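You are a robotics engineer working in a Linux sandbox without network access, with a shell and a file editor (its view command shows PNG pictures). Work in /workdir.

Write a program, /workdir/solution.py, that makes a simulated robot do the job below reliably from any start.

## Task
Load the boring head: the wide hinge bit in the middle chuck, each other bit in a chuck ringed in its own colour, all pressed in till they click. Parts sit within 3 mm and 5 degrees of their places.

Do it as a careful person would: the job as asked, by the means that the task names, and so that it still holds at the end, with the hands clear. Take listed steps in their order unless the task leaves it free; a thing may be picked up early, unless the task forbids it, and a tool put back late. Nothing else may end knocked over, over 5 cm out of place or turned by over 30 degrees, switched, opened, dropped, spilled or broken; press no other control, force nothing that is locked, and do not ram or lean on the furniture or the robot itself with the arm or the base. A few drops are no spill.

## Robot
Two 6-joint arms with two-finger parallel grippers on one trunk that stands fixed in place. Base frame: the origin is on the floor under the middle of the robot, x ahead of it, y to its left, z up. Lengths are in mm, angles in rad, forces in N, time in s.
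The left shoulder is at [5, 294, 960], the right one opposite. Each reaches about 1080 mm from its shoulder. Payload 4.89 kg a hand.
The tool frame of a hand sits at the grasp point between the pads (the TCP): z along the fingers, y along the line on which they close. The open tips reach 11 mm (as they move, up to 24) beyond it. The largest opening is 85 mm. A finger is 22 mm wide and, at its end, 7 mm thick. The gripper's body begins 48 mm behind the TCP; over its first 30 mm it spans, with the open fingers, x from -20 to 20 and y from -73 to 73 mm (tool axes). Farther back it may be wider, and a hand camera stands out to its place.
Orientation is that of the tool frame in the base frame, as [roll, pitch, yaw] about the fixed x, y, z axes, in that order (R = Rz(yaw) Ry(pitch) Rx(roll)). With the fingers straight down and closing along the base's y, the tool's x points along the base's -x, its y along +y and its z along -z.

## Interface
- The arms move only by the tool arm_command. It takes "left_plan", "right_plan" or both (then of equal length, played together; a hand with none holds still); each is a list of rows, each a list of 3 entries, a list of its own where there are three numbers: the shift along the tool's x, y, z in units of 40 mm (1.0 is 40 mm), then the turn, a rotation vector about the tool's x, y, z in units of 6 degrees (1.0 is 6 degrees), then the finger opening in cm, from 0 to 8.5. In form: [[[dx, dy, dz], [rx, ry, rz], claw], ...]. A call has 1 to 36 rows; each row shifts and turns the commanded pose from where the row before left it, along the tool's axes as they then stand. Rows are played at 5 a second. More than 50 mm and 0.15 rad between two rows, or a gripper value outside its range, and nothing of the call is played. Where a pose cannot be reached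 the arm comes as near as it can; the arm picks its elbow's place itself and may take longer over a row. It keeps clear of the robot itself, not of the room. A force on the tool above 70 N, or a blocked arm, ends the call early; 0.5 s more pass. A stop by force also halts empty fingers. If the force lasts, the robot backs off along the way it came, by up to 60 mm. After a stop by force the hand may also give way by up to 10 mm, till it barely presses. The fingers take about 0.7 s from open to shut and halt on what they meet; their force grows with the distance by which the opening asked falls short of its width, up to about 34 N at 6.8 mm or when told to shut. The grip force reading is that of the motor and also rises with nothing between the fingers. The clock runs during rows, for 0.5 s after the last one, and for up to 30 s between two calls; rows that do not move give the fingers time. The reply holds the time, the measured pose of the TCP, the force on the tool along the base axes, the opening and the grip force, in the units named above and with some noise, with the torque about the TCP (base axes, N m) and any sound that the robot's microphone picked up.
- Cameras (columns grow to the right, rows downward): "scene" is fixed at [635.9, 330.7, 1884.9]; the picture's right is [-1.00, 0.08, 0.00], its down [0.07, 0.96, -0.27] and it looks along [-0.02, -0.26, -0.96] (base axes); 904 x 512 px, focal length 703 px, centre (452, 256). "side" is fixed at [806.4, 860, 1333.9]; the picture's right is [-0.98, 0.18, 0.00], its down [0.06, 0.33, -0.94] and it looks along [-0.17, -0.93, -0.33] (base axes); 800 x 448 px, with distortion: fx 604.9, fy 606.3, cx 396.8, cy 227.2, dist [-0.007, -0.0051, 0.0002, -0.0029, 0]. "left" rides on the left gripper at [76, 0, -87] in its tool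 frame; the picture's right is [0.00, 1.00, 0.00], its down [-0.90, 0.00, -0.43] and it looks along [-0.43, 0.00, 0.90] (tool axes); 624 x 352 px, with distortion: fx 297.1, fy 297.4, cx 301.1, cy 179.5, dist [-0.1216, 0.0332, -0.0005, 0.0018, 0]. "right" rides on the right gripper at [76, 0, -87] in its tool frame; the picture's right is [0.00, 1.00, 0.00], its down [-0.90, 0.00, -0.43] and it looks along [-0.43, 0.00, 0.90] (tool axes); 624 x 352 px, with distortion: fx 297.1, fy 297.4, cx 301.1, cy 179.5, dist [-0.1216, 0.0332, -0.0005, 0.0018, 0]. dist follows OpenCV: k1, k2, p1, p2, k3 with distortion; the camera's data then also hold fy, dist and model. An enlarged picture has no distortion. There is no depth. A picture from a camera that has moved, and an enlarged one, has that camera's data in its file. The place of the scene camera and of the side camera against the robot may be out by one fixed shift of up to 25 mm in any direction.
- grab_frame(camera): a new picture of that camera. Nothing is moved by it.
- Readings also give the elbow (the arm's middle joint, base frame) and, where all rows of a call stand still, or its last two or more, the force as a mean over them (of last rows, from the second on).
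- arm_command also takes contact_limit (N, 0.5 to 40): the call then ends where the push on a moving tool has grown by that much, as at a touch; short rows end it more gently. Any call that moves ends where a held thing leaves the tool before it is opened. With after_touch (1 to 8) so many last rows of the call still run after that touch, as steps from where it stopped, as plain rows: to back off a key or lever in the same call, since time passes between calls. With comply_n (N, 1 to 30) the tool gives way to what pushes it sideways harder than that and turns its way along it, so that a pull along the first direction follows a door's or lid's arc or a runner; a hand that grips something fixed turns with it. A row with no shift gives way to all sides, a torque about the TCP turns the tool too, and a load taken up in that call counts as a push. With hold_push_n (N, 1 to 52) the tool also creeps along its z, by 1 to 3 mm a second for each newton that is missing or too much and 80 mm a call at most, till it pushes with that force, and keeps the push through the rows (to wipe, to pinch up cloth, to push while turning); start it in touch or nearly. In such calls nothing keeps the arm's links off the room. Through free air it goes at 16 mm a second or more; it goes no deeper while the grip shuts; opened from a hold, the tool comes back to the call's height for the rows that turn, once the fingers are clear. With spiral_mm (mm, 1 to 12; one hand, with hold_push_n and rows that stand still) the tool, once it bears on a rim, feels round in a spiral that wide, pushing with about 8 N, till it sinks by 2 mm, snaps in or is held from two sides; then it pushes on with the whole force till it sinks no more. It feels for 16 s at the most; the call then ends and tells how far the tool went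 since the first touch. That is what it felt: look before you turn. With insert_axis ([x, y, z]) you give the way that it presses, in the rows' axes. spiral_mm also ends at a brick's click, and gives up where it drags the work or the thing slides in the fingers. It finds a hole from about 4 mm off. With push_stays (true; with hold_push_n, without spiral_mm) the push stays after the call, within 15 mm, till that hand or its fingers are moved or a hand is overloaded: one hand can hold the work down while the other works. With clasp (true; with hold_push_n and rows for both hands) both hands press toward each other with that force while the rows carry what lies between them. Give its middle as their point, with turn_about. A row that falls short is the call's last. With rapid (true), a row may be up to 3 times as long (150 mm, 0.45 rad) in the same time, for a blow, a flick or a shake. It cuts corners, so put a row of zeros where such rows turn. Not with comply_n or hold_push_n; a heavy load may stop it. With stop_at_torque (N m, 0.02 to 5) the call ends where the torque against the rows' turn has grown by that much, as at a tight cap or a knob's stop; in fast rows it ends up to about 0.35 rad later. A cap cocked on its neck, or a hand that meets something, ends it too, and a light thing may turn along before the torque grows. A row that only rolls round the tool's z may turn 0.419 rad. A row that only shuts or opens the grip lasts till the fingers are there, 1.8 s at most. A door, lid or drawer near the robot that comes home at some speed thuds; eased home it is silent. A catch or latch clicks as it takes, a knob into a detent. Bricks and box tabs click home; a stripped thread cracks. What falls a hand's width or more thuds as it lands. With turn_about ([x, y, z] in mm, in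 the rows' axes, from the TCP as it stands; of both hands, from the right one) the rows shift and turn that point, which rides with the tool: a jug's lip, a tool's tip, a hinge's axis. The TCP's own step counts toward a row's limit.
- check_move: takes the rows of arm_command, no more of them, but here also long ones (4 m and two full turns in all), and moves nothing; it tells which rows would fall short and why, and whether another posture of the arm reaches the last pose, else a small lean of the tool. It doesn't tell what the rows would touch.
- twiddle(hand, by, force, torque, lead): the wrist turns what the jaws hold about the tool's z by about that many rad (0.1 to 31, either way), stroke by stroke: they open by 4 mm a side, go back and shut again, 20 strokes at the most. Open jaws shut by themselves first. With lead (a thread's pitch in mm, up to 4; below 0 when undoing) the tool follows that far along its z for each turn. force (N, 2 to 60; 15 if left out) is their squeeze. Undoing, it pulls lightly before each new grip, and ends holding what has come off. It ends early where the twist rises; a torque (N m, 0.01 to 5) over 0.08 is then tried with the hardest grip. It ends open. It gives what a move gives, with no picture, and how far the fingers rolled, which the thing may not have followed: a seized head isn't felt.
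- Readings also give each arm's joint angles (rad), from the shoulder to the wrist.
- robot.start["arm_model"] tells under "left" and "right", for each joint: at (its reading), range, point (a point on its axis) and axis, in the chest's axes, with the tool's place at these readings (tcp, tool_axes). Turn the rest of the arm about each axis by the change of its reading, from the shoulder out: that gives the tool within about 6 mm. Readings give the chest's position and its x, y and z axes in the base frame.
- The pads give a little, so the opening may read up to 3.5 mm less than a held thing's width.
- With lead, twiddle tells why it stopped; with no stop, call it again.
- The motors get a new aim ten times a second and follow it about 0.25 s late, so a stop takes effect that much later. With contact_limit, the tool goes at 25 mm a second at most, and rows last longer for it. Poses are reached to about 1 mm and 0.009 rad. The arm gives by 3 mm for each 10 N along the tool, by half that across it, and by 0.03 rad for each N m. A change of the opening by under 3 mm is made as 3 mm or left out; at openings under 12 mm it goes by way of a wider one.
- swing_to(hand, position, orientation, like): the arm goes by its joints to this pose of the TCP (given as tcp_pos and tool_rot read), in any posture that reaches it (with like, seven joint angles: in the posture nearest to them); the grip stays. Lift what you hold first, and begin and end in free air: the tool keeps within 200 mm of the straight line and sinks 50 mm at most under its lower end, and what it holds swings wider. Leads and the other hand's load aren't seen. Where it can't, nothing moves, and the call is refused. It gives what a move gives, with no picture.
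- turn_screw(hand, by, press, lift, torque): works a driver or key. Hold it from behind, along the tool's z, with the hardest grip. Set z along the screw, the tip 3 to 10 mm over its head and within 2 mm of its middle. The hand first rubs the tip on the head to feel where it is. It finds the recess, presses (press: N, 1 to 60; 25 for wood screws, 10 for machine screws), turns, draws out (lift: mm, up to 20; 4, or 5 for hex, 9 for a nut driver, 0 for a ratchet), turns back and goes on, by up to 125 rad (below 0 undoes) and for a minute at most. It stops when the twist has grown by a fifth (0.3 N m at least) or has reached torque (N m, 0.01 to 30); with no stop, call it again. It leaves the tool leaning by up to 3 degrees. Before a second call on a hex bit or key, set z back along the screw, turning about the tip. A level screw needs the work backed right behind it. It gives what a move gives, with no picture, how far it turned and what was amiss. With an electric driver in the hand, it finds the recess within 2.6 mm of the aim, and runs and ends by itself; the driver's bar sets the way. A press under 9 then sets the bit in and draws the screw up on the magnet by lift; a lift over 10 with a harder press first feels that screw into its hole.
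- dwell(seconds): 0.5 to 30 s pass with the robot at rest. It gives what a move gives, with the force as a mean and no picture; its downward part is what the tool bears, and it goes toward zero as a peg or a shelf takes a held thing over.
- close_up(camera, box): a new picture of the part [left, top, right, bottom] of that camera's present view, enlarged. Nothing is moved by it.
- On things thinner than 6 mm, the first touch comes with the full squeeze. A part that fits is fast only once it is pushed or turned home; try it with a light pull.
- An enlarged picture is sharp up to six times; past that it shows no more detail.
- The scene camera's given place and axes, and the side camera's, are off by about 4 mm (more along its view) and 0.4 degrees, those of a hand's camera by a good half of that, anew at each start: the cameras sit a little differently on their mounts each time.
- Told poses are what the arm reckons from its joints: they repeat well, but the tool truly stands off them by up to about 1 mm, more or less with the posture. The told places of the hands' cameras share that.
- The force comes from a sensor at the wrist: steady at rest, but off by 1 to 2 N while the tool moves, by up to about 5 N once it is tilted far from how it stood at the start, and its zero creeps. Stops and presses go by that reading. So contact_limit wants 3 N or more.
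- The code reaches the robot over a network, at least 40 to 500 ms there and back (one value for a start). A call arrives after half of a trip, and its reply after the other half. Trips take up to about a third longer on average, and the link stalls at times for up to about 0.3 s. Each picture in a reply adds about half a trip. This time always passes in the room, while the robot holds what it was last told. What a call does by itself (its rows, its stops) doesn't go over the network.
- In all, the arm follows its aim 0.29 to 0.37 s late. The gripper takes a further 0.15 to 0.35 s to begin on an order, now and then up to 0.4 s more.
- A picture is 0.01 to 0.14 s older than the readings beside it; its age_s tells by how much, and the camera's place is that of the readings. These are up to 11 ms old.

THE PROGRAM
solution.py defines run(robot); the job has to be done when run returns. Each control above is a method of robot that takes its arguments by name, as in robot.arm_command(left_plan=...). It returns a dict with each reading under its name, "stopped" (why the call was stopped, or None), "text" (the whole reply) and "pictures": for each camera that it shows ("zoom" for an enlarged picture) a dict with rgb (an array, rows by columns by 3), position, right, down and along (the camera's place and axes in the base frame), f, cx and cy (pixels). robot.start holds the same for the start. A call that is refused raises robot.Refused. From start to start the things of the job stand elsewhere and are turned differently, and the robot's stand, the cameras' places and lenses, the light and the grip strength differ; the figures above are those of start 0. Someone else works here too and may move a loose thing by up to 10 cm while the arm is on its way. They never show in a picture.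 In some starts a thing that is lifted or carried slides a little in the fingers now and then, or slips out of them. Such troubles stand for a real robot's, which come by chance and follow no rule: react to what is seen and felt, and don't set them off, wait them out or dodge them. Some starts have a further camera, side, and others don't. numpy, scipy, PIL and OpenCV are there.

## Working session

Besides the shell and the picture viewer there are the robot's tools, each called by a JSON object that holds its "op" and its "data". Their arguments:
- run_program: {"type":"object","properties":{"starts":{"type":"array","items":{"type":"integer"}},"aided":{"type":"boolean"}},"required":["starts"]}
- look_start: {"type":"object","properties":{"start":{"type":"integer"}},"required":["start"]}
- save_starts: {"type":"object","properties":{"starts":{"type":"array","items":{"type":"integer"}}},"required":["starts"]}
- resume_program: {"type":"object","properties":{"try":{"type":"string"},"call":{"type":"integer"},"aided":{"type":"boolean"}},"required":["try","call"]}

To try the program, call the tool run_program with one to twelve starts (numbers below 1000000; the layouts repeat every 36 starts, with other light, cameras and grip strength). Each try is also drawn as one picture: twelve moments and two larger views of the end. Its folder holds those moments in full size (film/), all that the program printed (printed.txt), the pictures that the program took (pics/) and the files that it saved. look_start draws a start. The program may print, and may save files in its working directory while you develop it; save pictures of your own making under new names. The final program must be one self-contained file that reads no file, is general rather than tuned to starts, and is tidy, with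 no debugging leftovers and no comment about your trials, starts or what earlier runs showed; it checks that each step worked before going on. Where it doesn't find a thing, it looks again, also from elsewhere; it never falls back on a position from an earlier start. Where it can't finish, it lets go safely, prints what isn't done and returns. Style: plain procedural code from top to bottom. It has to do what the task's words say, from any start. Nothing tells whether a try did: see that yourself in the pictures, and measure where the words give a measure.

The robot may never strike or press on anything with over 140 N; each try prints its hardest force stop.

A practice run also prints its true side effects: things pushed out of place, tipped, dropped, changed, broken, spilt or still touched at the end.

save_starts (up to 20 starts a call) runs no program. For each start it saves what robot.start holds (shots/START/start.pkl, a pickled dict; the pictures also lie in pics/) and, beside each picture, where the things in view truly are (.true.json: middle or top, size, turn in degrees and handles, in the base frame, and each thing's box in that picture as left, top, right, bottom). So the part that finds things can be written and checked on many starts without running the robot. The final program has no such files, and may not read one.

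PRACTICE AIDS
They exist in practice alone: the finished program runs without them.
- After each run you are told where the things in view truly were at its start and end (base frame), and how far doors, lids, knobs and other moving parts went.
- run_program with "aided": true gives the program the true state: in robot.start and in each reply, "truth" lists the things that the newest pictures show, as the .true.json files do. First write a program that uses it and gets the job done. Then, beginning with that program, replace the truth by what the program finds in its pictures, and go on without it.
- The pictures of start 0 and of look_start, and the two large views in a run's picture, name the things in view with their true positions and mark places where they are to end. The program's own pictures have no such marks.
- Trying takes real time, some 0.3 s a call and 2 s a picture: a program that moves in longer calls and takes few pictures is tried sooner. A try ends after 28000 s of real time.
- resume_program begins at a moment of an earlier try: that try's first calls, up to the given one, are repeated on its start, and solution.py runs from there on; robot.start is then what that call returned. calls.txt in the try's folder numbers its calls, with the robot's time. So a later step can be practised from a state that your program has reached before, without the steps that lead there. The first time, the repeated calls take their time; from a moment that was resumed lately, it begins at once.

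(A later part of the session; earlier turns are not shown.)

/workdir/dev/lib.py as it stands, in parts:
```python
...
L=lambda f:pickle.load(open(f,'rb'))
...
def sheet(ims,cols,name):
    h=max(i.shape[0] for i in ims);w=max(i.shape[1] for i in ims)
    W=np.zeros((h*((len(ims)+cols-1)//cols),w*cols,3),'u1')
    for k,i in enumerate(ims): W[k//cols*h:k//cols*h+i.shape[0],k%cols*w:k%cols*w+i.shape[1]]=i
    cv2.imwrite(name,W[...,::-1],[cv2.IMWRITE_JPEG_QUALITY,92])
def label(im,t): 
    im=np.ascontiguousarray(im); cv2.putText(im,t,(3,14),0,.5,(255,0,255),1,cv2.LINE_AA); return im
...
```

{"op": "run_program", "data": {"starts": [100,101,102,103,104,105,106,107,108,109,110,111], "aided": false}}

```text
start 100: the program ran to its end; ended at 404 s after 206 calls; force stops 0; side effects: none; picture: runs/023_start100/film.png
truly, at the start (base frame, mm): red dowel bit middle [800.0, 31.0, 949.0], turned -43.0 degrees; black dowel bit middle [706.0, -70.0, 949.0], turned -43.0 degrees; red dowel bit middle [769.0, -3.0, 949.0], turned -43.0 degrees; hinge bit middle [938.0, 48.0, 912.0], turned -58.0 degrees; red dowel bit middle [675.0, -104.0, 949.0], turned -43.0 degrees; black dowel bit middle [831.0, 64.0, 949.0], turned -43.0 degrees; red dowel bit middle [737.0, -37.0, 949.0], turned -43.0 degrees
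truly, at the end (base frame, mm): red dowel bit middle [752.0, -181.0, 1007.0], turned -32.0 degrees; black dowel bit middle [865.0, -68.0, 1007.0], turned -36.0 degrees; red dowel bit middle [797.0, -136.0, 1007.0], turned -52.0 degrees; hinge bit middle [820.0, -113.0, 1006.0], turned -41.0 degrees; red dowel bit middle [888.0, -45.0, 1007.0], turned -44.0 degrees; black dowel bit middle [775.0, -158.0, 1007.0], turned -53.0 degrees; red dowel bit middle [842.0, -91.0, 1007.0], turned -35.0 degrees
All the bits have clicked in. (#206)
END calls 206 real 585 (#206)

start 101: the program ran to its end; ended at 442 s after 205 calls; force stops 0; side effects: none; picture: runs/023_start101/film.png
truly, at the start (base frame, mm): red dowel bit middle [811.0, 70.0, 949.0], turned -58.0 degrees; black dowel bit middle [694.0, -3.0, 949.0], turned -58.0 degrees; red dowel bit middle [772.0, 46.0, 949.0], turned -58.0 degrees; hinge bit middle [807.0, 128.0, 912.0], turned 77.0 degrees; red dowel bit middle [655.0, -27.0, 949.0], turned -58.0 degrees; black dowel bit middle [850.0, 94.0, 949.0], turned -58.0 degrees; red dowel bit middle [733.0, 21.0, 949.0], turned -58.0 degrees
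truly, at the end (base frame, mm): red dowel bit middle [717.0, -146.0, 1007.0], turned -52.0 degrees; black dowel bit middle [830.0, -32.0, 1007.0], turned -47.0 degrees; red dowel bit middle [762.0, -101.0, 1007.0], turned -67.0 degrees; hinge bit middle [785.0, -78.0, 1006.0], turned -133.0 degrees; red dowel bit middle [853.0, -10.0, 1007.0], turned -63.0 degrees; black dowel bit middle [740.0, -123.0, 1007.0], turned -63.0 degrees; red dowel bit middle [807.0, -55.0, 1007.0], turned -47.0 degrees
All the bits have clicked in. (#205)
END calls 205 real 635 (#205)

start 102: the program ran to its end; ended at 473 s after 210 calls; force stops 0; side effects: none; picture: runs/023_start102/film.png
truly, at the start (base frame, mm): red dowel bit middle [836.0, 183.0, 949.0], turned -48.0 degrees; black dowel bit middle [734.0, 91.0, 949.0], turned -48.0 degrees; red dowel bit middle [802.0, 152.0, 949.0], turned -48.0 degrees; hinge bit middle [910.0, 305.0, 912.0], turned 140.0 degrees; red dowel bit middle [700.0, 60.0, 949.0], turned -48.0 degrees; black dowel bit middle [870.0, 214.0, 949.0], turned -48.0 degrees; red dowel bit middle [768.0, 122.0, 949.0], turned -48.0 degrees; bench dog middle [861.0, -195.0, 898.0], turned -45.0 degrees
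truly, at the end (base frame, mm): red dowel bit middle [753.0, -40.0, 1007.0], turned -5.0 degrees; black dowel bit middle [865.0, 73.0, 1007.0], turned -11.0 degrees; red dowel bit middle [798.0, 6.0, 1007.0], turned -58.0 degrees; hinge bit middle [820.0, 28.0, 1006.0], turned -114.0 degrees; red dowel bit middle [888.0, 96.0, 1007.0], turned -42.0 degrees; black dowel bit middle [775.0, -17.0, 1007.0], turned 39.0 degrees; red dowel bit middle [843.0, 51.0, 1007.0], turned -6.0 degrees
All the bits have clicked in. (#210)
END calls 210 real 666 (#210)

start 103: the program ran to its end; ended at 450 s after 217 calls; force stops 0; side effects: none; picture: runs/023_start103/film.png
truly, at the start (base frame, mm): red dowel bit middle [720.0, 175.0, 949.0], turned -48.0 degrees; black dowel bit middle [618.0, 82.0, 949.0], turned -48.0 degrees; red dowel bit middle [686.0, 144.0, 949.0], turned -48.0 degrees; hinge bit middle [792.0, 142.0, 912.0], turned -87.0 degrees; red dowel bit middle [584.0, 51.0, 949.0], turned -48.0 degrees; black dowel bit middle [754.0, 206.0, 949.0], turned -48.0 degrees; red dowel bit middle [652.0, 113.0, 949.0], turned -48.0 degrees; bench dog middle [826.0, -159.0, 898.0], turned -45.0 degrees; bit block middle [686.0, 144.0, 915.0], turned -138.0 degrees
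truly, at the end (base frame, mm): red dowel bit middle [717.0, -4.0, 1007.0], turned -6.0 degrees; black dowel bit middle [830.0, 109.0, 1007.0], turned 10.0 degrees; red dowel bit middle [762.0, 41.0, 1006.0], turned -51.0 degrees; hinge bit middle [784.0, 63.0, 1006.0], turned -105.0 degrees; red dowel bit middle [853.0, 132.0, 1007.0], turned -32.0 degrees; black dowel bit middle [739.0, 19.0, 1007.0], turned 40.0 degrees; red dowel bit middle [807.0, 86.0, 1007.0], turned -1.0 degrees
Trouble: the bit is not in the fingers (#172)
All the bits have clicked in. (#217)
END calls 217 real 646 (#217)

start 104: the program ran to its end; ended at 471 s after 198 calls; force stops 0; side effects: none; picture: runs/023_start104/film.png
truly, at the start (base frame, mm): red dowel bit middle [739.0, 166.0, 949.0], turned -40.0 degrees; black dowel bit middle [649.0, 61.0, 949.0], turned -40.0 degrees; red dowel bit middle [709.0, 131.0, 949.0], turned -40.0 degrees; hinge bit middle [823.0, 328.0, 912.0], turned 177.0 degrees; red dowel bit middle [619.0, 26.0, 949.0], turned -40.0 degrees; black dowel bit middle [769.0, 201.0, 949.0], turned -40.0 degrees; red dowel bit middle [679.0, 96.0, 949.0], turned -40.0 degrees; bit block middle [709.0, 131.0, 915.0], turned -130.0 degrees
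truly, at the end (base frame, mm): red dowel bit middle [717.0, -4.0, 1007.0], turned 6.0 degrees; black dowel bit middle [830.0, 109.0, 1006.0], turned 14.0 degrees; red dowel bit middle [762.0, 41.0, 1007.0], turned -50.0 degrees; hinge bit middle [784.0, 64.0, 1006.0], turned -177.0 degrees; red dowel bit middle [853.0, 132.0, 1007.0], turned -27.0 degrees; black dowel bit middle [739.0, 19.0, 1007.0], turned 52.0 degrees; red dowel bit middle [807.0, 87.0, 1007.0], turned 13.0 degrees
All the bits have clicked in. (#198)
END calls 198 real 652 (#198)

start 105: the program ran to its end; ended at 406 s after 198 calls; force stops 0; side effects: none; picture: runs/023_start105/film.png
truly, at the start (base frame, mm): red dowel bit middle [797.0, 30.0, 949.0], turned -50.0 degrees; black dowel bit middle [691.0, -58.0, 949.0], turned -50.0 degrees; red dowel bit middle [761.0, 1.0, 949.0], turned -50.0 degrees; hinge bit middle [889.0, 38.0, 912.0], turned -138.0 degrees; red dowel bit middle [656.0, -88.0, 949.0], turned -50.0 degrees; black dowel bit middle [832.0, 60.0, 949.0], turned -50.0 degrees; red dowel bit middle [726.0, -29.0, 949.0], turned -50.0 degrees; bench dog middle [790.0, -336.0, 898.0], turned -45.0 degrees
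truly, at the end (base frame, mm): red dowel bit middle [682.0, -181.0, 1007.0], turned -38.0 degrees; black dowel bit middle [795.0, -67.0, 1007.0], turned -38.0 degrees; red dowel bit middle [727.0, -135.0, 1007.0], turned -59.0 degrees; hinge bit middle [749.0, -113.0, 1006.0], turned -101.0 degrees; red dowel bit middle [817.0, -45.0, 1007.0], turned -51.0 degrees; black dowel bit middle [704.0, -158.0, 1007.0], turned -59.0 degrees; red dowel bit middle [772.0, -90.0, 1007.0], turned -38.0 degrees
All the bits have clicked in. (#198)
END calls 198 real 614 (#198)

start 106: the program ran to its end; ended at 490 s after 213 calls; force stops 0; side effects: none; picture: runs/023_start106/film.png
truly, at the start (base frame, mm): red dowel bit middle [781.0, 230.0, 949.0], turned -43.0 degrees; black dowel bit middle [687.0, 129.0, 949.0], turned -43.0 degrees; red dowel bit middle [750.0, 197.0, 949.0], turned -43.0 degrees; hinge bit middle [877.0, 183.0, 914.0], turned 17.0 degrees; red dowel bit middle [656.0, 96.0, 949.0], turned -43.0 degrees; black dowel bit middle [812.0, 264.0, 949.0], turned -43.0 degrees; red dowel bit middle [718.0, 163.0, 949.0], turned -43.0 degrees; bit block middle [750.0, 197.0, 915.0], turned -133.0 degrees
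truly, at the end (base frame, mm): red dowel bit middle [717.0, -4.0, 1007.0], turned 5.0 degrees; black dowel bit middle [830.0, 109.0, 1007.0], turned 7.0 degrees; red dowel bit middle [762.0, 41.0, 1007.0], turned -57.0 degrees; hinge bit middle [785.0, 64.0, 1006.0], turned -131.0 degrees; red dowel bit middle [852.0, 132.0, 1007.0], turned -36.0 degrees; black dowel bit middle [740.0, 19.0, 1007.0], turned 48.0 degrees; red dowel bit middle [807.0, 86.0, 1007.0], turned 3.0 degrees
All the bits have clicked in. (#213)
END calls 213 real 660 (#213)

start 107: the program ran to its end; ended at 426 s after 202 calls; force stops 0; side effects: none; picture: runs/023_start107/film.png
truly, at the start (base frame, mm): red dowel bit middle [649.0, 118.0, 949.0], turned -44.0 degrees; black dowel bit middle [552.0, 19.0, 949.0], turned -44.0 degrees; red dowel bit middle [617.0, 85.0, 949.0], turned -44.0 degrees; hinge bit middle [715.0, 64.0, 912.0], turned 47.0 degrees; red dowel bit middle [520.0, -14.0, 949.0], turned -44.0 degrees; black dowel bit middle [681.0, 151.0, 949.0], turned -44.0 degrees; red dowel bit middle [585.0, 52.0, 949.0], turned -44.0 degrees; bit block middle [617.0, 85.0, 915.0], turned -134.0 degrees; bench dog middle [720.0, -265.0, 898.0], turned -45.0 degrees; yellow parts tray middle [778.0, -113.0, 917.0], turned 45.0 degrees
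truly, at the end (base frame, mm): red dowel bit middle [611.0, -110.0, 1007.0], turned -43.0 degrees; black dowel bit middle [724.0, 3.0, 1007.0], turned -34.0 degrees; red dowel bit middle [656.0, -65.0, 1007.0], turned -51.0 degrees; hinge bit middle [679.0, -42.0, 1006.0], turned -161.0 degrees; red dowel bit middle [747.0, 26.0, 1007.0], turned -44.0 degrees; black dowel bit middle [633.0, -88.0, 1007.0], turned -60.0 degrees; red dowel bit middle [701.0, -20.0, 1007.0], turned -37.0 degrees
All the bits have clicked in. (#202)
END calls 202 real 649 (#202)

start 108: the program ran to its end; ended at 594 s after 273 calls; force stops 0; side effects: none; picture: runs/023_start108/film.png
truly, at the start (base frame, mm): red dowel bit middle [831.0, 120.0, 949.0], turned -39.0 degrees; black dowel bit middle [745.0, 12.0, 949.0], turned -39.0 degrees; red dowel bit middle [802.0, 84.0, 949.0], turned -39.0 degrees; hinge bit middle [911.0, 268.0, 912.0], turned 102.0 degrees; red dowel bit middle [716.0, -24.0, 949.0], turned -39.0 degrees; black dowel bit middle [859.0, 156.0, 949.0], turned -39.0 degrees; red dowel bit middle [773.0, 48.0, 949.0], turned -39.0 degrees
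truly, at the end (base frame, mm): red dowel bit middle [788.0, -75.0, 1007.0], turned -4.0 degrees; black dowel bit middle [901.0, 38.0, 1006.0], turned -46.0 degrees; red dowel bit middle [833.0, -30.0, 1007.0], turned -41.0 degrees; hinge bit middle [855.0, -7.0, 1006.0], turned -159.0 degrees; red dowel bit middle [924.0, 61.0, 1007.0], turned -33.0 degrees; black dowel bit middle [810.0, -52.0, 1007.0], turned 33.0 degrees; red dowel bit middle [879.0, 16.0, 1007.0], turned -10.0 degrees
Trouble: the bit is not in the fingers (#191)
Trouble: the fingers did not close on the hinge bit (#232)
All the bits have clicked in. (#273)
END calls 273 real 884 (#273)

start 109: the program ran to its end; ended at 564 s after 259 calls; force stops 0; side effects: none; picture: runs/023_start109/film.png
truly, at the start (base frame, mm): red dowel bit middle [711.0, 97.0, 949.0], turned -43.0 degrees; black dowel bit middle [617.0, -4.0, 949.0], turned -43.0 degrees; red dowel bit middle [680.0, 63.0, 949.0], turned -43.0 degrees; hinge bit middle [838.0, 87.0, 915.0], turned -52.0 degrees; red dowel bit middle [586.0, -37.0, 949.0], turned -43.0 degrees; black dowel bit middle [743.0, 131.0, 949.0], turned -43.0 degrees; red dowel bit middle [649.0, 30.0, 949.0], turned -43.0 degrees; bit block middle [680.0, 63.0, 915.0], turned -133.0 degrees
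truly, at the end (base frame, mm): red dowel bit middle [682.0, -110.0, 1007.0], turned -35.0 degrees; black dowel bit middle [794.0, 3.0, 1007.0], turned -34.0 degrees; red dowel bit middle [727.0, -65.0, 1007.0], turned -49.0 degrees; hinge bit middle [838.0, 87.0, 915.0], turned -52.0 degrees; red dowel bit middle [817.0, 25.0, 1007.0], turned -49.0 degrees; black dowel bit middle [704.0, -88.0, 1007.0], turned -52.0 degrees; red dowel bit middle [772.0, -20.0, 1007.0], turned -32.0 degrees
Trouble: no hinge bit is to be seen (#211)
Trouble: no hinge bit is to be seen (#257)
Not done: no bit has clicked into chucks [3]. (#259)
END calls 259 real 798 (#259)

start 110: the program ran to its end; ended at 387 s after 194 calls; force stops 0; side effects: none; picture: runs/023_start110/film.png
truly, at the start (base frame, mm): red dowel bit middle [691.0, 67.0, 949.0], turned -45.0 degrees; black dowel bit middle [594.0, -31.0, 949.0], turned -45.0 degrees; red dowel bit middle [659.0, 35.0, 949.0], turned -45.0 degrees; hinge bit middle [856.0, 154.0, 912.0], turned -95.0 degrees; red dowel bit middle [562.0, -64.0, 949.0], turned -45.0 degrees; black dowel bit middle [723.0, 100.0, 949.0], turned -45.0 degrees; red dowel bit middle [626.0, 2.0, 949.0], turned -45.0 degrees; bit block middle [659.0, 35.0, 915.0], turned -135.0 degrees
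truly, at the end (base frame, mm): red dowel bit middle [681.0, -110.0, 1007.0], turned -35.0 degrees; black dowel bit middle [795.0, 3.0, 1007.0], turned -33.0 degrees; red dowel bit middle [727.0, -65.0, 1007.0], turned -53.0 degrees; hinge bit middle [750.0, -42.0, 1006.0], turned 178.0 degrees; red dowel bit middle [817.0, 26.0, 1007.0], turned -49.0 degrees; black dowel bit middle [704.0, -87.0, 1007.0], turned -59.0 degrees; red dowel bit middle [772.0, -19.0, 1007.0], turned -37.0 degrees
All the bits have clicked in. (#194)
END calls 194 real 569 (#194)

start 111: the program ran to its end; ended at 447 s after 211 calls; force stops 0; side effects: none; picture: runs/023_start111/film.png
truly, at the start (base frame, mm): red dowel bit middle [711.0, 113.0, 949.0], turned -43.0 degrees; black dowel bit middle [616.0, 12.0, 949.0], turned -43.0 degrees; red dowel bit middle [679.0, 79.0, 949.0], turned -43.0 degrees; hinge bit middle [816.0, 211.0, 912.0], turned 174.0 degrees; red dowel bit middle [585.0, -22.0, 949.0], turned -43.0 degrees; black dowel bit middle [742.0, 147.0, 949.0], turned -43.0 degrees; red dowel bit middle [648.0, 46.0, 949.0], turned -43.0 degrees; bit block middle [679.0, 79.0, 915.0], turned -133.0 degrees
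truly, at the end (base frame, mm): red dowel bit middle [611.0, -110.0, 1007.0], turned -38.0 degrees; black dowel bit middle [724.0, 3.0, 1006.0], turned -34.0 degrees; red dowel bit middle [656.0, -65.0, 1006.0], turned -50.0 degrees; hinge bit middle [679.0, -42.0, 1006.0], turned -132.0 degrees; red dowel bit middle [747.0, 26.0, 1007.0], turned -43.0 degrees; black dowel bit middle [634.0, -87.0, 1006.0], turned -58.0 degrees; red dowel bit middle [701.0, -20.0, 1007.0], turned -36.0 degrees
All the bits have clicked in. (#211)
END calls 211 real 677 (#211)
```

```bash
cd /workdir; grep -n "" runs/023_start109/log.txt | sed -n '/LOAD 3/,$p' | grep -v " rows " | cut -c1-230 | head -60; ls runs/023_start109/pics | tail -60 | head -40
```

```text
180:LOAD 3 call 162 real 475
182:   rack #165 [680.4  63.2 929.7] 47.24 share 0.87 ooooooo []
183:RACK (array([680.4,  63.2, 929.7]), np.float64(0.8245091888950046)) []
184:   lying [(0.84, array([856.1,  55.2, 904.4])), (0.81, array([823.8, 107.3, 904.4])), (0.72, array([ 716.3, -126.8,  904.4])), (0.72, array([671.4, -80.8, 904.4]))]
185:   lying [(0.74, array([847.4,  54.3, 934.4])), (0.71, array([817.2, 125.6, 934.4])), (0.7, array([805.6, -47.1, 934.4])), (0.69, array([835.2, -14.9, 934.4]))]
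186:   lying [(0.71, array([733.9, -92.6, 959.4])), (0.7, array([755.8, -66.6, 959.4])), (0.7, array([ 657.4, -120.4,  959.4])), (0.69, array([ 681.6, -154.8,  959.4]))]
187:   fit #168 hinge share 0.35 foot [824.2 107.1 904.6] moved [ 0.4 -0.2  0.2] turned 6.7 head -53 slope 11.1 
189:   lying [(0.83, array([867.8,  52. , 904.4])), (0.8, array([823.1, 119.8, 904.4])), (0.76, array([842.9,  41.4, 904.4])), (0.76, array([804.7,  26.9, 904.4]))]
190:   lying [(0.83, array([839.7,  52. , 934.4])), (0.78, array([790.7, 117.3, 934.4])), (0.73, array([843.8,  90.4, 934.4])), (0.71, array([815.5,  39.9, 934.4]))]
191:   lying [(0.75, array([730.3, -96.4, 959.4])), (0.73, array([870.5,   4.6, 959.4])), (0.72, array([795.7, -81. , 959.4])), (0.72, array([ 742.5, -131.5,  959.4]))]
192:   fit #171 hinge share 0.22 foot [820.5 118.  903.7] moved [-2.5 -1.8 -0.7] turned 2.8 head -63 slope 10.5 
194:   lying [(0.85, array([872.8,  51.7, 904.4])), (0.75, array([798.4,  29.1, 904.4])), (0.75, array([945.9,   4.7, 904.4])), (0.74, array([849.6,  41.5, 904.4]))]
195:   lying [(0.86, array([843.5,  55.4, 934.4])), (0.76, array([815.3, 120.3, 934.4])), (0.7, array([808.3,  16.1, 934.4])), (0.69, array([602.3, 168.3, 934.4]))]
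196:   lying [(0.73, array([867.3,  -1.7, 959.4])), (0.73, array([806.1, -21.6, 959.4])), (0.73, array([746.3, -84.3, 959.4])), (0.72, array([775.4, -88.7, 959.4]))]
197:   fit #174 hinge share 0.16 foot [944.2   7.  903.8] moved [-1.7  2.3 -0.6] turned 5.0 head 173 slope 10.8 
200:   lying [(0.72, array([ 725.1, -221.6,  904.4])), (0.72, array([678.6, -76.2, 904.4])), (0.71, array([663.7,  48.3, 904.4])), (0.7, array([ 719.8, -155.1,  904.4]))]
201:   lying [(0.8, array([653.3, 121.4, 934.4])), (0.77, array([638. ,  82.1, 934.4])), (0.75, array([829.7,  37. , 934.4])), (0.75, array([688. , 174.3, 934.4]))]
202:   lying [(0.78, array([ 697.1, -161.9,  959.4])), (0.73, array([797.5,  13.5, 959.4])), (0.72, array([ 794.9, -135.6,  959.4])), (0.72, array([773.3,  84.3, 959.4]))]
203:   fit #178 hinge share 0.06 foot [ 720.9 -220.3  903.9] moved [-4.2  1.3 -0.5] turned 3.8 head 104 slope 11.1 
204:   fit #179 hinge share 0.07 foot [ 718.9 -155.6  903.9] moved [-0.9 -0.5 -0.5] turned 3.0 head -9 slope 10.7 
207:   lying [(0.88, array([871.5,  55.1, 904.4])), (0.8, array([968.1,  97.1, 904.4])), (0.76, array([847.4,  45.9, 904.4])), (0.75, array([994.4, 101.7, 904.4]))]
208:   lying [(0.82, array([844. ,  50.2, 934.4])), (0.74, array([806.2,  13.8, 934.4])), (0.72, array([817.3, 119.3, 934.4])), (0.72, array([801.2, 145.6, 934.4]))]
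209:   lying [(0.74, array([869.3,  -0.7, 959.4])), (0.73, array([826.1, -98.8, 959.4])), (0.72, array([ 742.6, -121.2,  959.4])), (0.72, array([806.7, -62. , 959.4]))]
210:   fit #183 hinge share 0.14 foot [969.1  95.7 904.9] moved [ 1.  -1.4  0.5] turned 2.2 head -52 slope 11.0 
211:   fit #184 hinge share 0.11 foot [995.4 100.4 904.8] moved [ 1.  -1.3  0.4] turned 2.6 head -106 slope 12.1 
214:   lying [(0.71, array([663.4,  18.6, 904.4])), (0.71, array([850.5, -40.1, 904.4])), (0.71, array([968.5,  91.7, 904.4])), (0.7, array([750.2,  78.4, 904.4]))]
215:   lying [(0.78, array([757.3, 125. , 934.4])), (0.77, array([798.2, 118.3, 934.4])), (0.76, array([841.5,  28.4, 934.4])), (0.75, array([796.4, 154.1, 934.4]))]
216:   lying [(0.76, array([841.2,  18.2, 959.4])), (0.76, array([820.3,  44.3, 959.4])), (0.72, array([868.3,  63.2, 959.4])), (0.71, array([817.4,  -3.7, 959.4]))]
217:   fit #188 hinge share 0.26 foot [863.2  63.3 958.6] moved [-5.1  0.1 -0.8] turned 5.9 head -150 slope 9.3 
218:   fit #189 hinge share 0.16 foot [823.   -4.6 960.7] moved [ 5.6 -0.9  1.3] turned 2.5 head 116 slope 9.4 
219:   fit #190 hinge share 0.05 foot [851.8 -42.7 904.4] moved [ 1.3 -2.6  0. ] turned 1.4 head -131 slope 11.0 
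220:   fit #191 hinge share 0.11 foot [974.   93.7 905.9] moved [5.5 2.  1.5] turned 3.3 head -63 slope 9.5 
222:   lying [(0.79, array([967.9,  86.6, 904.4])), (0.77, array([864.3,  61.6, 904.4])), (0.77, array([862. , -49.6, 904.4])), (0.76, array([1100. ,   60.1,  904.4]))]
223:   lying [(0.76, array([844.5,  32.4, 934.4])), (0.76, array([760.3, 127. , 934.4])), (0.75, array([835.3,  71.3, 934.4])), (0.74, array([804. , 154.3, 934.4]))]
224:   lying [(0.78, array([844.2,  19.2, 959.4])), (0.73, array([869.8,  59.4, 959.4])), (0.72, array([816.7, -44.5, 959.4])), (0.72, array([825.1,   2.2, 959.4]))]
225:   fit #194 hinge share 0.12 foot [970.6  84.  904.3] moved [ 2.7 -2.6 -0.1] turned 1.5 head -56 slope 10.7 
226:   fit #195 hinge share 0.25 foot [847.7  23.4 961.8] moved [3.5 4.3 2.4] turned 1.9 head 145 slope 9.4 
227:   fit #196 hinge share 0.11 foot [862.4 -49.7 904.8] moved [ 0.4 -0.2  0.5] turned 0.6 head -149 slope 10.4 
228:   fit #197 hinge share 0.23 foot [1096.9   62.1  904.5] moved [-3.1  2.   0.1] turned 1.3 head 149 slope 9.6 
229:   fit #198 hinge share 0.22 foot [867.   58.3 960.5] moved [-2.8 -1.1  1.1] turned 5.7 head -157 slope 7.7 
231:   lying [(0.8, array([810.3, -37.5, 904.4])), (0.74, array([ 834.3, -305.6,  904.4])), (0.73, array([821.3, -60.1, 904.4])), (0.73, array([908.8, -18.2, 904.4]))]
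232:   lying [(0.77, array([794.2, 112.3, 934.4])), (0.77, array([838.5,  23.4, 934.4])), (0.76, array([797.3, -79.6, 934.4])), (0.76, array([726.5,  63. , 934.4]))]
233:   lying [(0.81, array([775.6, -83.8, 959.4])), (0.8, array([870.5,  46.1, 959.4])), (0.76, array([800.5, -90.7, 959.4])), (0.75, array([818.8,  41.1, 959.4]))]
234:   fit #201 hinge share 0.10 foot [813.1 -34.9 905.3] moved [2.8 2.6 0.9] turned 4.4 head 2 slope 10.0 
235:   fit #202 hinge share 0.12 foot [867.2  44.9 958. ] moved [-3.4 -1.1 -1.4] turned 2.1 head -128 slope 11.5 
236:   fit #203 hinge share 0.07 foot [ 832.1 -302.5  903.2] moved [-2.2  3.  -1.2] turned 1.6 head -56 slope 11.1 
237:   fit #204 hinge share 0.07 foot [821.1 -61.8 904.9] moved [-0.2 -1.6  0.5] turned 0.8 head 53 slope 10.2 
238:   fit #205 hinge share 0.14 foot [909.2 -15.1 905.5] moved [0.4 3.1 1.2] turned 2.2 head -160 slope 10.2 
241:   lying [(0.81, array([873.6,  52.7, 904.4])), (0.8, array([970.2, 101.7, 904.4])), (0.77, array([993.9,  42.1, 904.4])), (0.75, array([996.4, 107.3, 904.4]))]
242:   lying [(0.77, array([843.4,  55.3, 934.4])), (0.72, array([789.3, 150. , 934.4])), (0.72, array([841.6,  25.8, 934.4])), (0.72, array([820.3, 128.3, 934.4]))]
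243:   lying [(0.72, array([836.6, -29.8, 959.4])), (0.71, array([864.5, -54.5, 959.4])), (0.7, array([857.2, -11.8, 959.4])), (0.69, array([808.3, -58.8, 959.4]))]
244:   fit #209 hinge share 0.15 foot [968.2 100.1 903.1] moved [-2.  -1.6 -1.2] turned 5.4 head -49 slope 12.3 
245:   fit #210 hinge share 0.10 foot [993.6  38.6 903.5] moved [-0.4 -3.5 -0.9] turned 1.0 head -18 slope 11.7 
246:   fit #211 hinge share 0.13 foot [997.2 106.4 905.3] moved [ 0.8 -0.9  0.9] turned 0.8 head -108 slope 10.0 
247:Trouble: no hinge bit is to be seen
250:LOAD 3 call 213 real 673
251:   rack #215 [680.3  63.3 929.7] 47.24 share 0.88 ooooooo []
252:RACK (array([680.3,  63.3, 929.7]), np.float64(0.8245687900323584)) []
253:   lying [(0.84, array([856.1,  55.2, 904.4])), (0.8, array([823.8, 107.3, 904.4])), (0.72, array([ 716.3, -126.8,  904.4])), (0.72, array([671.4, -80.8, 904.4]))]
254:   lying [(0.74, array([847.3,  53.4, 934.4])), (0.71, array([807.2, 125.1, 934.4])), (0.7, array([815.5, -37. , 934.4])), (0.69, array([842.4,  -6.4, 934.4]))]
255_scene.json
255_scene.png
256_scene.json
256_scene.png
257_zoom.json
257_zoom.png
259_left.json
259_left.png
260_zoom.json
260_zoom.png
262_left.json
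262_left.png
263_zoom.json
263_zoom.png
267_right.json
267_right.png
268_zoom.json
268_zoom.png
269_zoom.json
269_zoom.png
270_zoom.json
270_zoom.png
273_left.json
273_left.png
274_zoom.json
274_zoom.png
278_right.json
278_right.png
279_zoom.json
279_zoom.png
280_zoom.json
280_zoom.png
281_zoom.json
281_zoom.png
283_right.json
283_right.png
284_zoom.json
284_zoom.png
285_zoom.json
285_zoom.png
```

{"op": "look_start", "data": {"start": 109}}

```text
time_s: 0.0
left_tcp_pos: [512.0, 229.0, 1208.6]
left_tool_rot: [-3.14, 0.0, 3.141]
left_force: [0.0, 0.0, 0.0]
left_torque: [0.0, 0.0, 0.0]
left_gripper_width: 85.3
left_finger_force: 0.1
left_joint angles: [0.122, -0.035, 0.0, 1.436, 1.403, 1.569, 0.122]
left_elbow: [45.2, 415.2, 1384.8]
right_tcp_pos: [365.0, -132.1, 1267.3]
right_tool_rot: [3.142, 0.0, 3.141]
right_force: [0.0, 0.0, 0.0]
right_torque: [0.0, 0.0, 0.0]
right_gripper_width: 85.3
right_finger_force: 0.0
right_joint angles: [0.431, -0.171, 0.0, 1.401, 1.23, 1.571, 0.431]
right_elbow: [-7.9, -444.0, 1378.9]
chest position: [-0.0, -0.1, 960.1]
chest axes: [[1.0, 0.0, 0.0], [0.0, 1.0, 0.0], [0.0, 0.0, 1.0]]
pictures: runs/024_start109/pics/000_scene.png, runs/024_start109/pics/000_right.png, runs/024_start109/pics/000_left.png, runs/024_start109/pics/000_side.png
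```

```bash
cd /workdir; cat dev/t20.py | head -30; cat > dev/t27.py <<'E'
exec(open('/workdir/dev/lib.py').read())
def PP(run,n):
    p=L(glob.glob(f'/workdir/runs/{run}/p{n:03d}.pkl')[0]); p['rgb']=cv2.imdecode(p['rgb'],1); return p
ims=[label(PP('023_start109',n)['rgb'],str(n)) for n in (168,171,170,173,182,208)]
sheet(ims,2,'dev/m.jpg')
E
python3 dev/t27.py
```

```text
exec(open('/workdir/dev/lib.py').read())
def J(run,n):
    d=L(f'/workdir/runs/{run}/j{n:03d}.pkl'); return SimpleNamespace(**d)
def PP(run,n):
    p=L(f'/workdir/runs/{run}/p{n:03d}.pkl'); p['rgb']=cv2.imdecode(p['rgb'],1); return p
if __name__=='__main__':
    p=PP('021_start37',118); job=J('021_start37',118)
    bit=make_bit('black',np.array([704,-88,1010.]),UP); im=p['rgb'].copy()
    for x in free_places(p,bit,job.head,known_solids(job)): cv2.line(im,*[project(p,x.foot+k*x.axis).astype(int).tolist() for k in (0,78)],(0,0,255),1)
    ims=[im[:, 150:800]]
    for run,pt in (('021_start39',(702,77,941)),('021_start43',(716,23,994))):
        best=None
        for f in sorted(glob.glob(f'runs/{run}/p*.pkl')):
            n=int(f[-7:-4])
            if 180<n<240:
                q=PP(run,n); u=project(q,np.array(pt,float)); s=pixels_per_mm(q,np.array(pt,float))
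                if in_picture(q,u,60) and (best is None or s>best[0]): best=(s,n,q)
        print(best[:2]); ims.append(cv2.resize(best[2]['rgb'],None,fx=450/best[2]['rgb'].shape[1],fy=450/best[2]['rgb'].shape[1]))
    W=np.zeros((512,1100,3),'u1'); W[:,:650]=ims[0]; W[:ims[1].shape[0],650:]=ims[1]; W[256:256+ims[2].shape[0],650:]=ims[2]
    cv2.imwrite('dev/m.jpg',W[...,::-1])
```

View /workdir/dev/m.jpg

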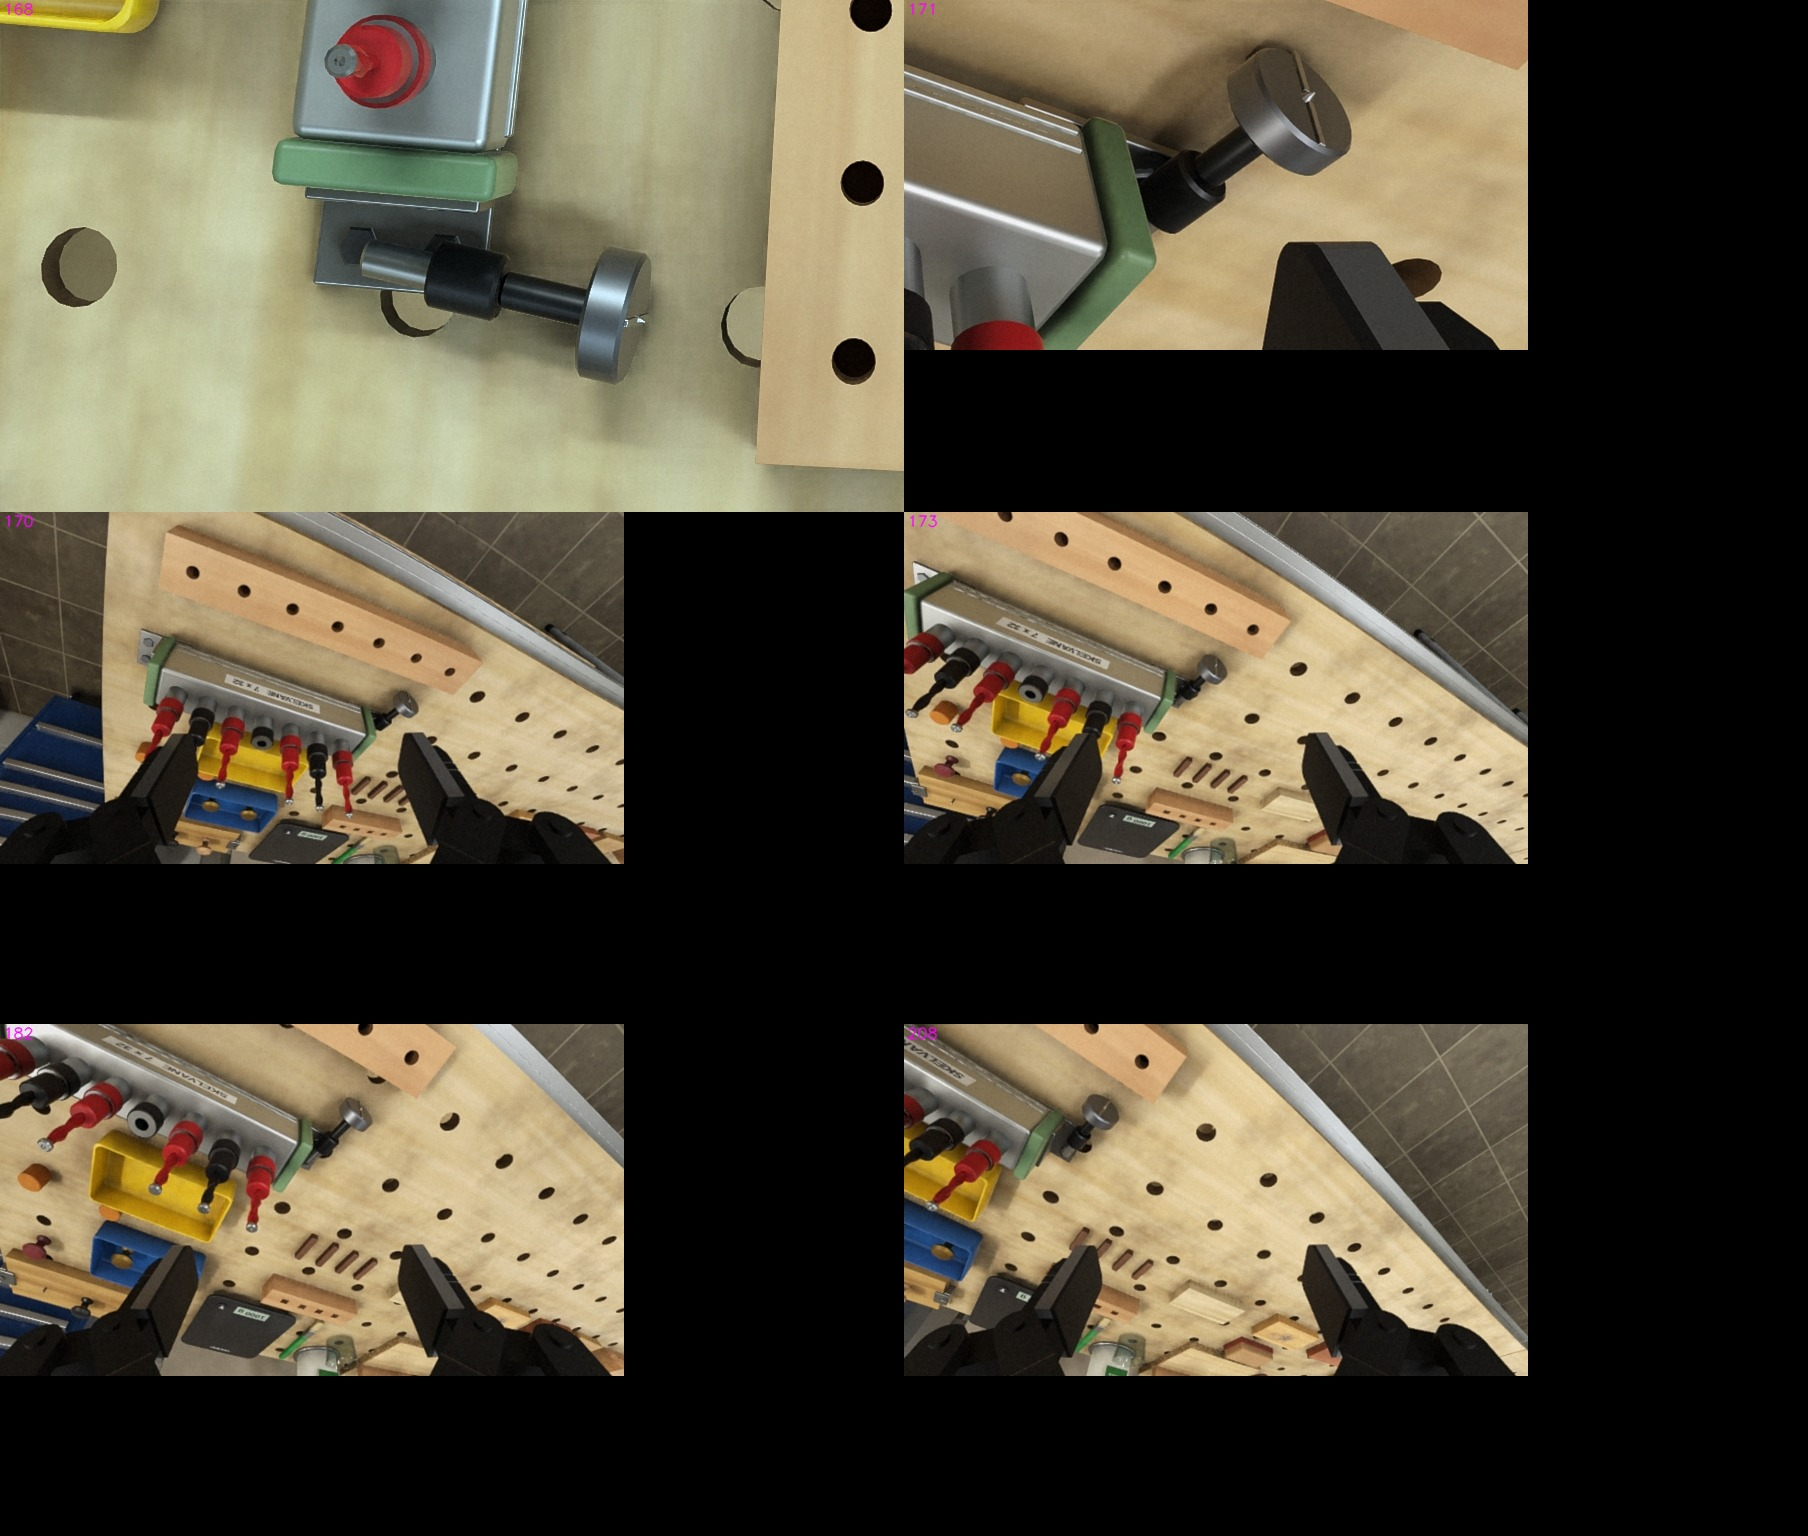

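{"op": "save_starts", "data": {"starts": [106,109,200,201,202,203,204,205,206,207,208,209,210,211,212,213,214,215,216,217]}}

```text
shots/106: start.pkl, pics/000_scene.true.json, pics/000_right.true.json, pics/000_left.true.json, pics/000_side.true.json
shots/109: start.pkl, pics/000_scene.true.json, pics/000_right.true.json, pics/000_left.true.json, pics/000_side.true.json
shots/200: start.pkl, pics/000_scene.true.json, pics/000_right.true.json, pics/000_left.true.json, pics/000_side.true.json
shots/201: start.pkl, pics/000_scene.true.json, pics/000_right.true.json, pics/000_left.true.json, pics/000_side.true.json
shots/202: start.pkl, pics/000_scene.true.json, pics/000_right.true.json, pics/000_left.true.json, pics/000_side.true.json
shots/203: start.pkl, pics/000_scene.true.json, pics/000_right.true.json, pics/000_left.true.json, pics/000_side.true.json
shots/204: start.pkl, pics/000_scene.true.json, pics/000_right.true.json, pics/000_left.true.json, pics/000_side.true.json
shots/205: start.pkl, pics/000_scene.true.json, pics/000_right.true.json, pics/000_left.true.json, pics/000_side.true.json
shots/206: start.pkl, pics/000_scene.true.json, pics/000_right.true.json, pics/000_left.true.json, pics/000_side.true.json
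shots/207: start.pkl, pics/000_scene.true.json, pics/000_right.true.json, pics/000_left.true.json, pics/000_side.true.json
shots/208: start.pkl, pics/000_scene.true.json, pics/000_right.true.json, pics/000_left.true.json, pics/000_side.true.json
shots/209: start.pkl, pics/000_scene.true.json, pics/000_right.true.json, pics/000_left.true.json, pics/000_side.true.json
shots/210: start.pkl, pics/000_scene.true.json, pics/000_right.true.json, pics/000_left.true.json, pics/000_side.true.json
shots/211: start.pkl, pics/000_scene.true.json, pics/000_right.true.json, pics/000_left.true.json, pics/000_side.true.json
shots/212: start.pkl, pics/000_scene.true.json, pics/000_right.true.json, pics/000_left.true.json, pics/000_side.true.json
shots/213: start.pkl, pics/000_scene.true.json, pics/000_right.true.json, pics/000_left.true.json, pics/000_side.true.json
shots/214: start.pkl, pics/000_scene.true.json, pics/000_right.true.json, pics/000_left.true.json, pics/000_side.true.json
shots/215: start.pkl, pics/000_scene.true.json, pics/000_right.true.json, pics/000_left.true.json, pics/000_side.true.json
shots/216: start.pkl, pics/000_scene.true.json, pics/000_right.true.json, pics/000_left.true.json, pics/000_side.true.json
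shots/217: start.pkl, pics/000_scene.true.json, pics/000_right.true.json, pics/000_left.true.json, pics/000_side.true.json
```

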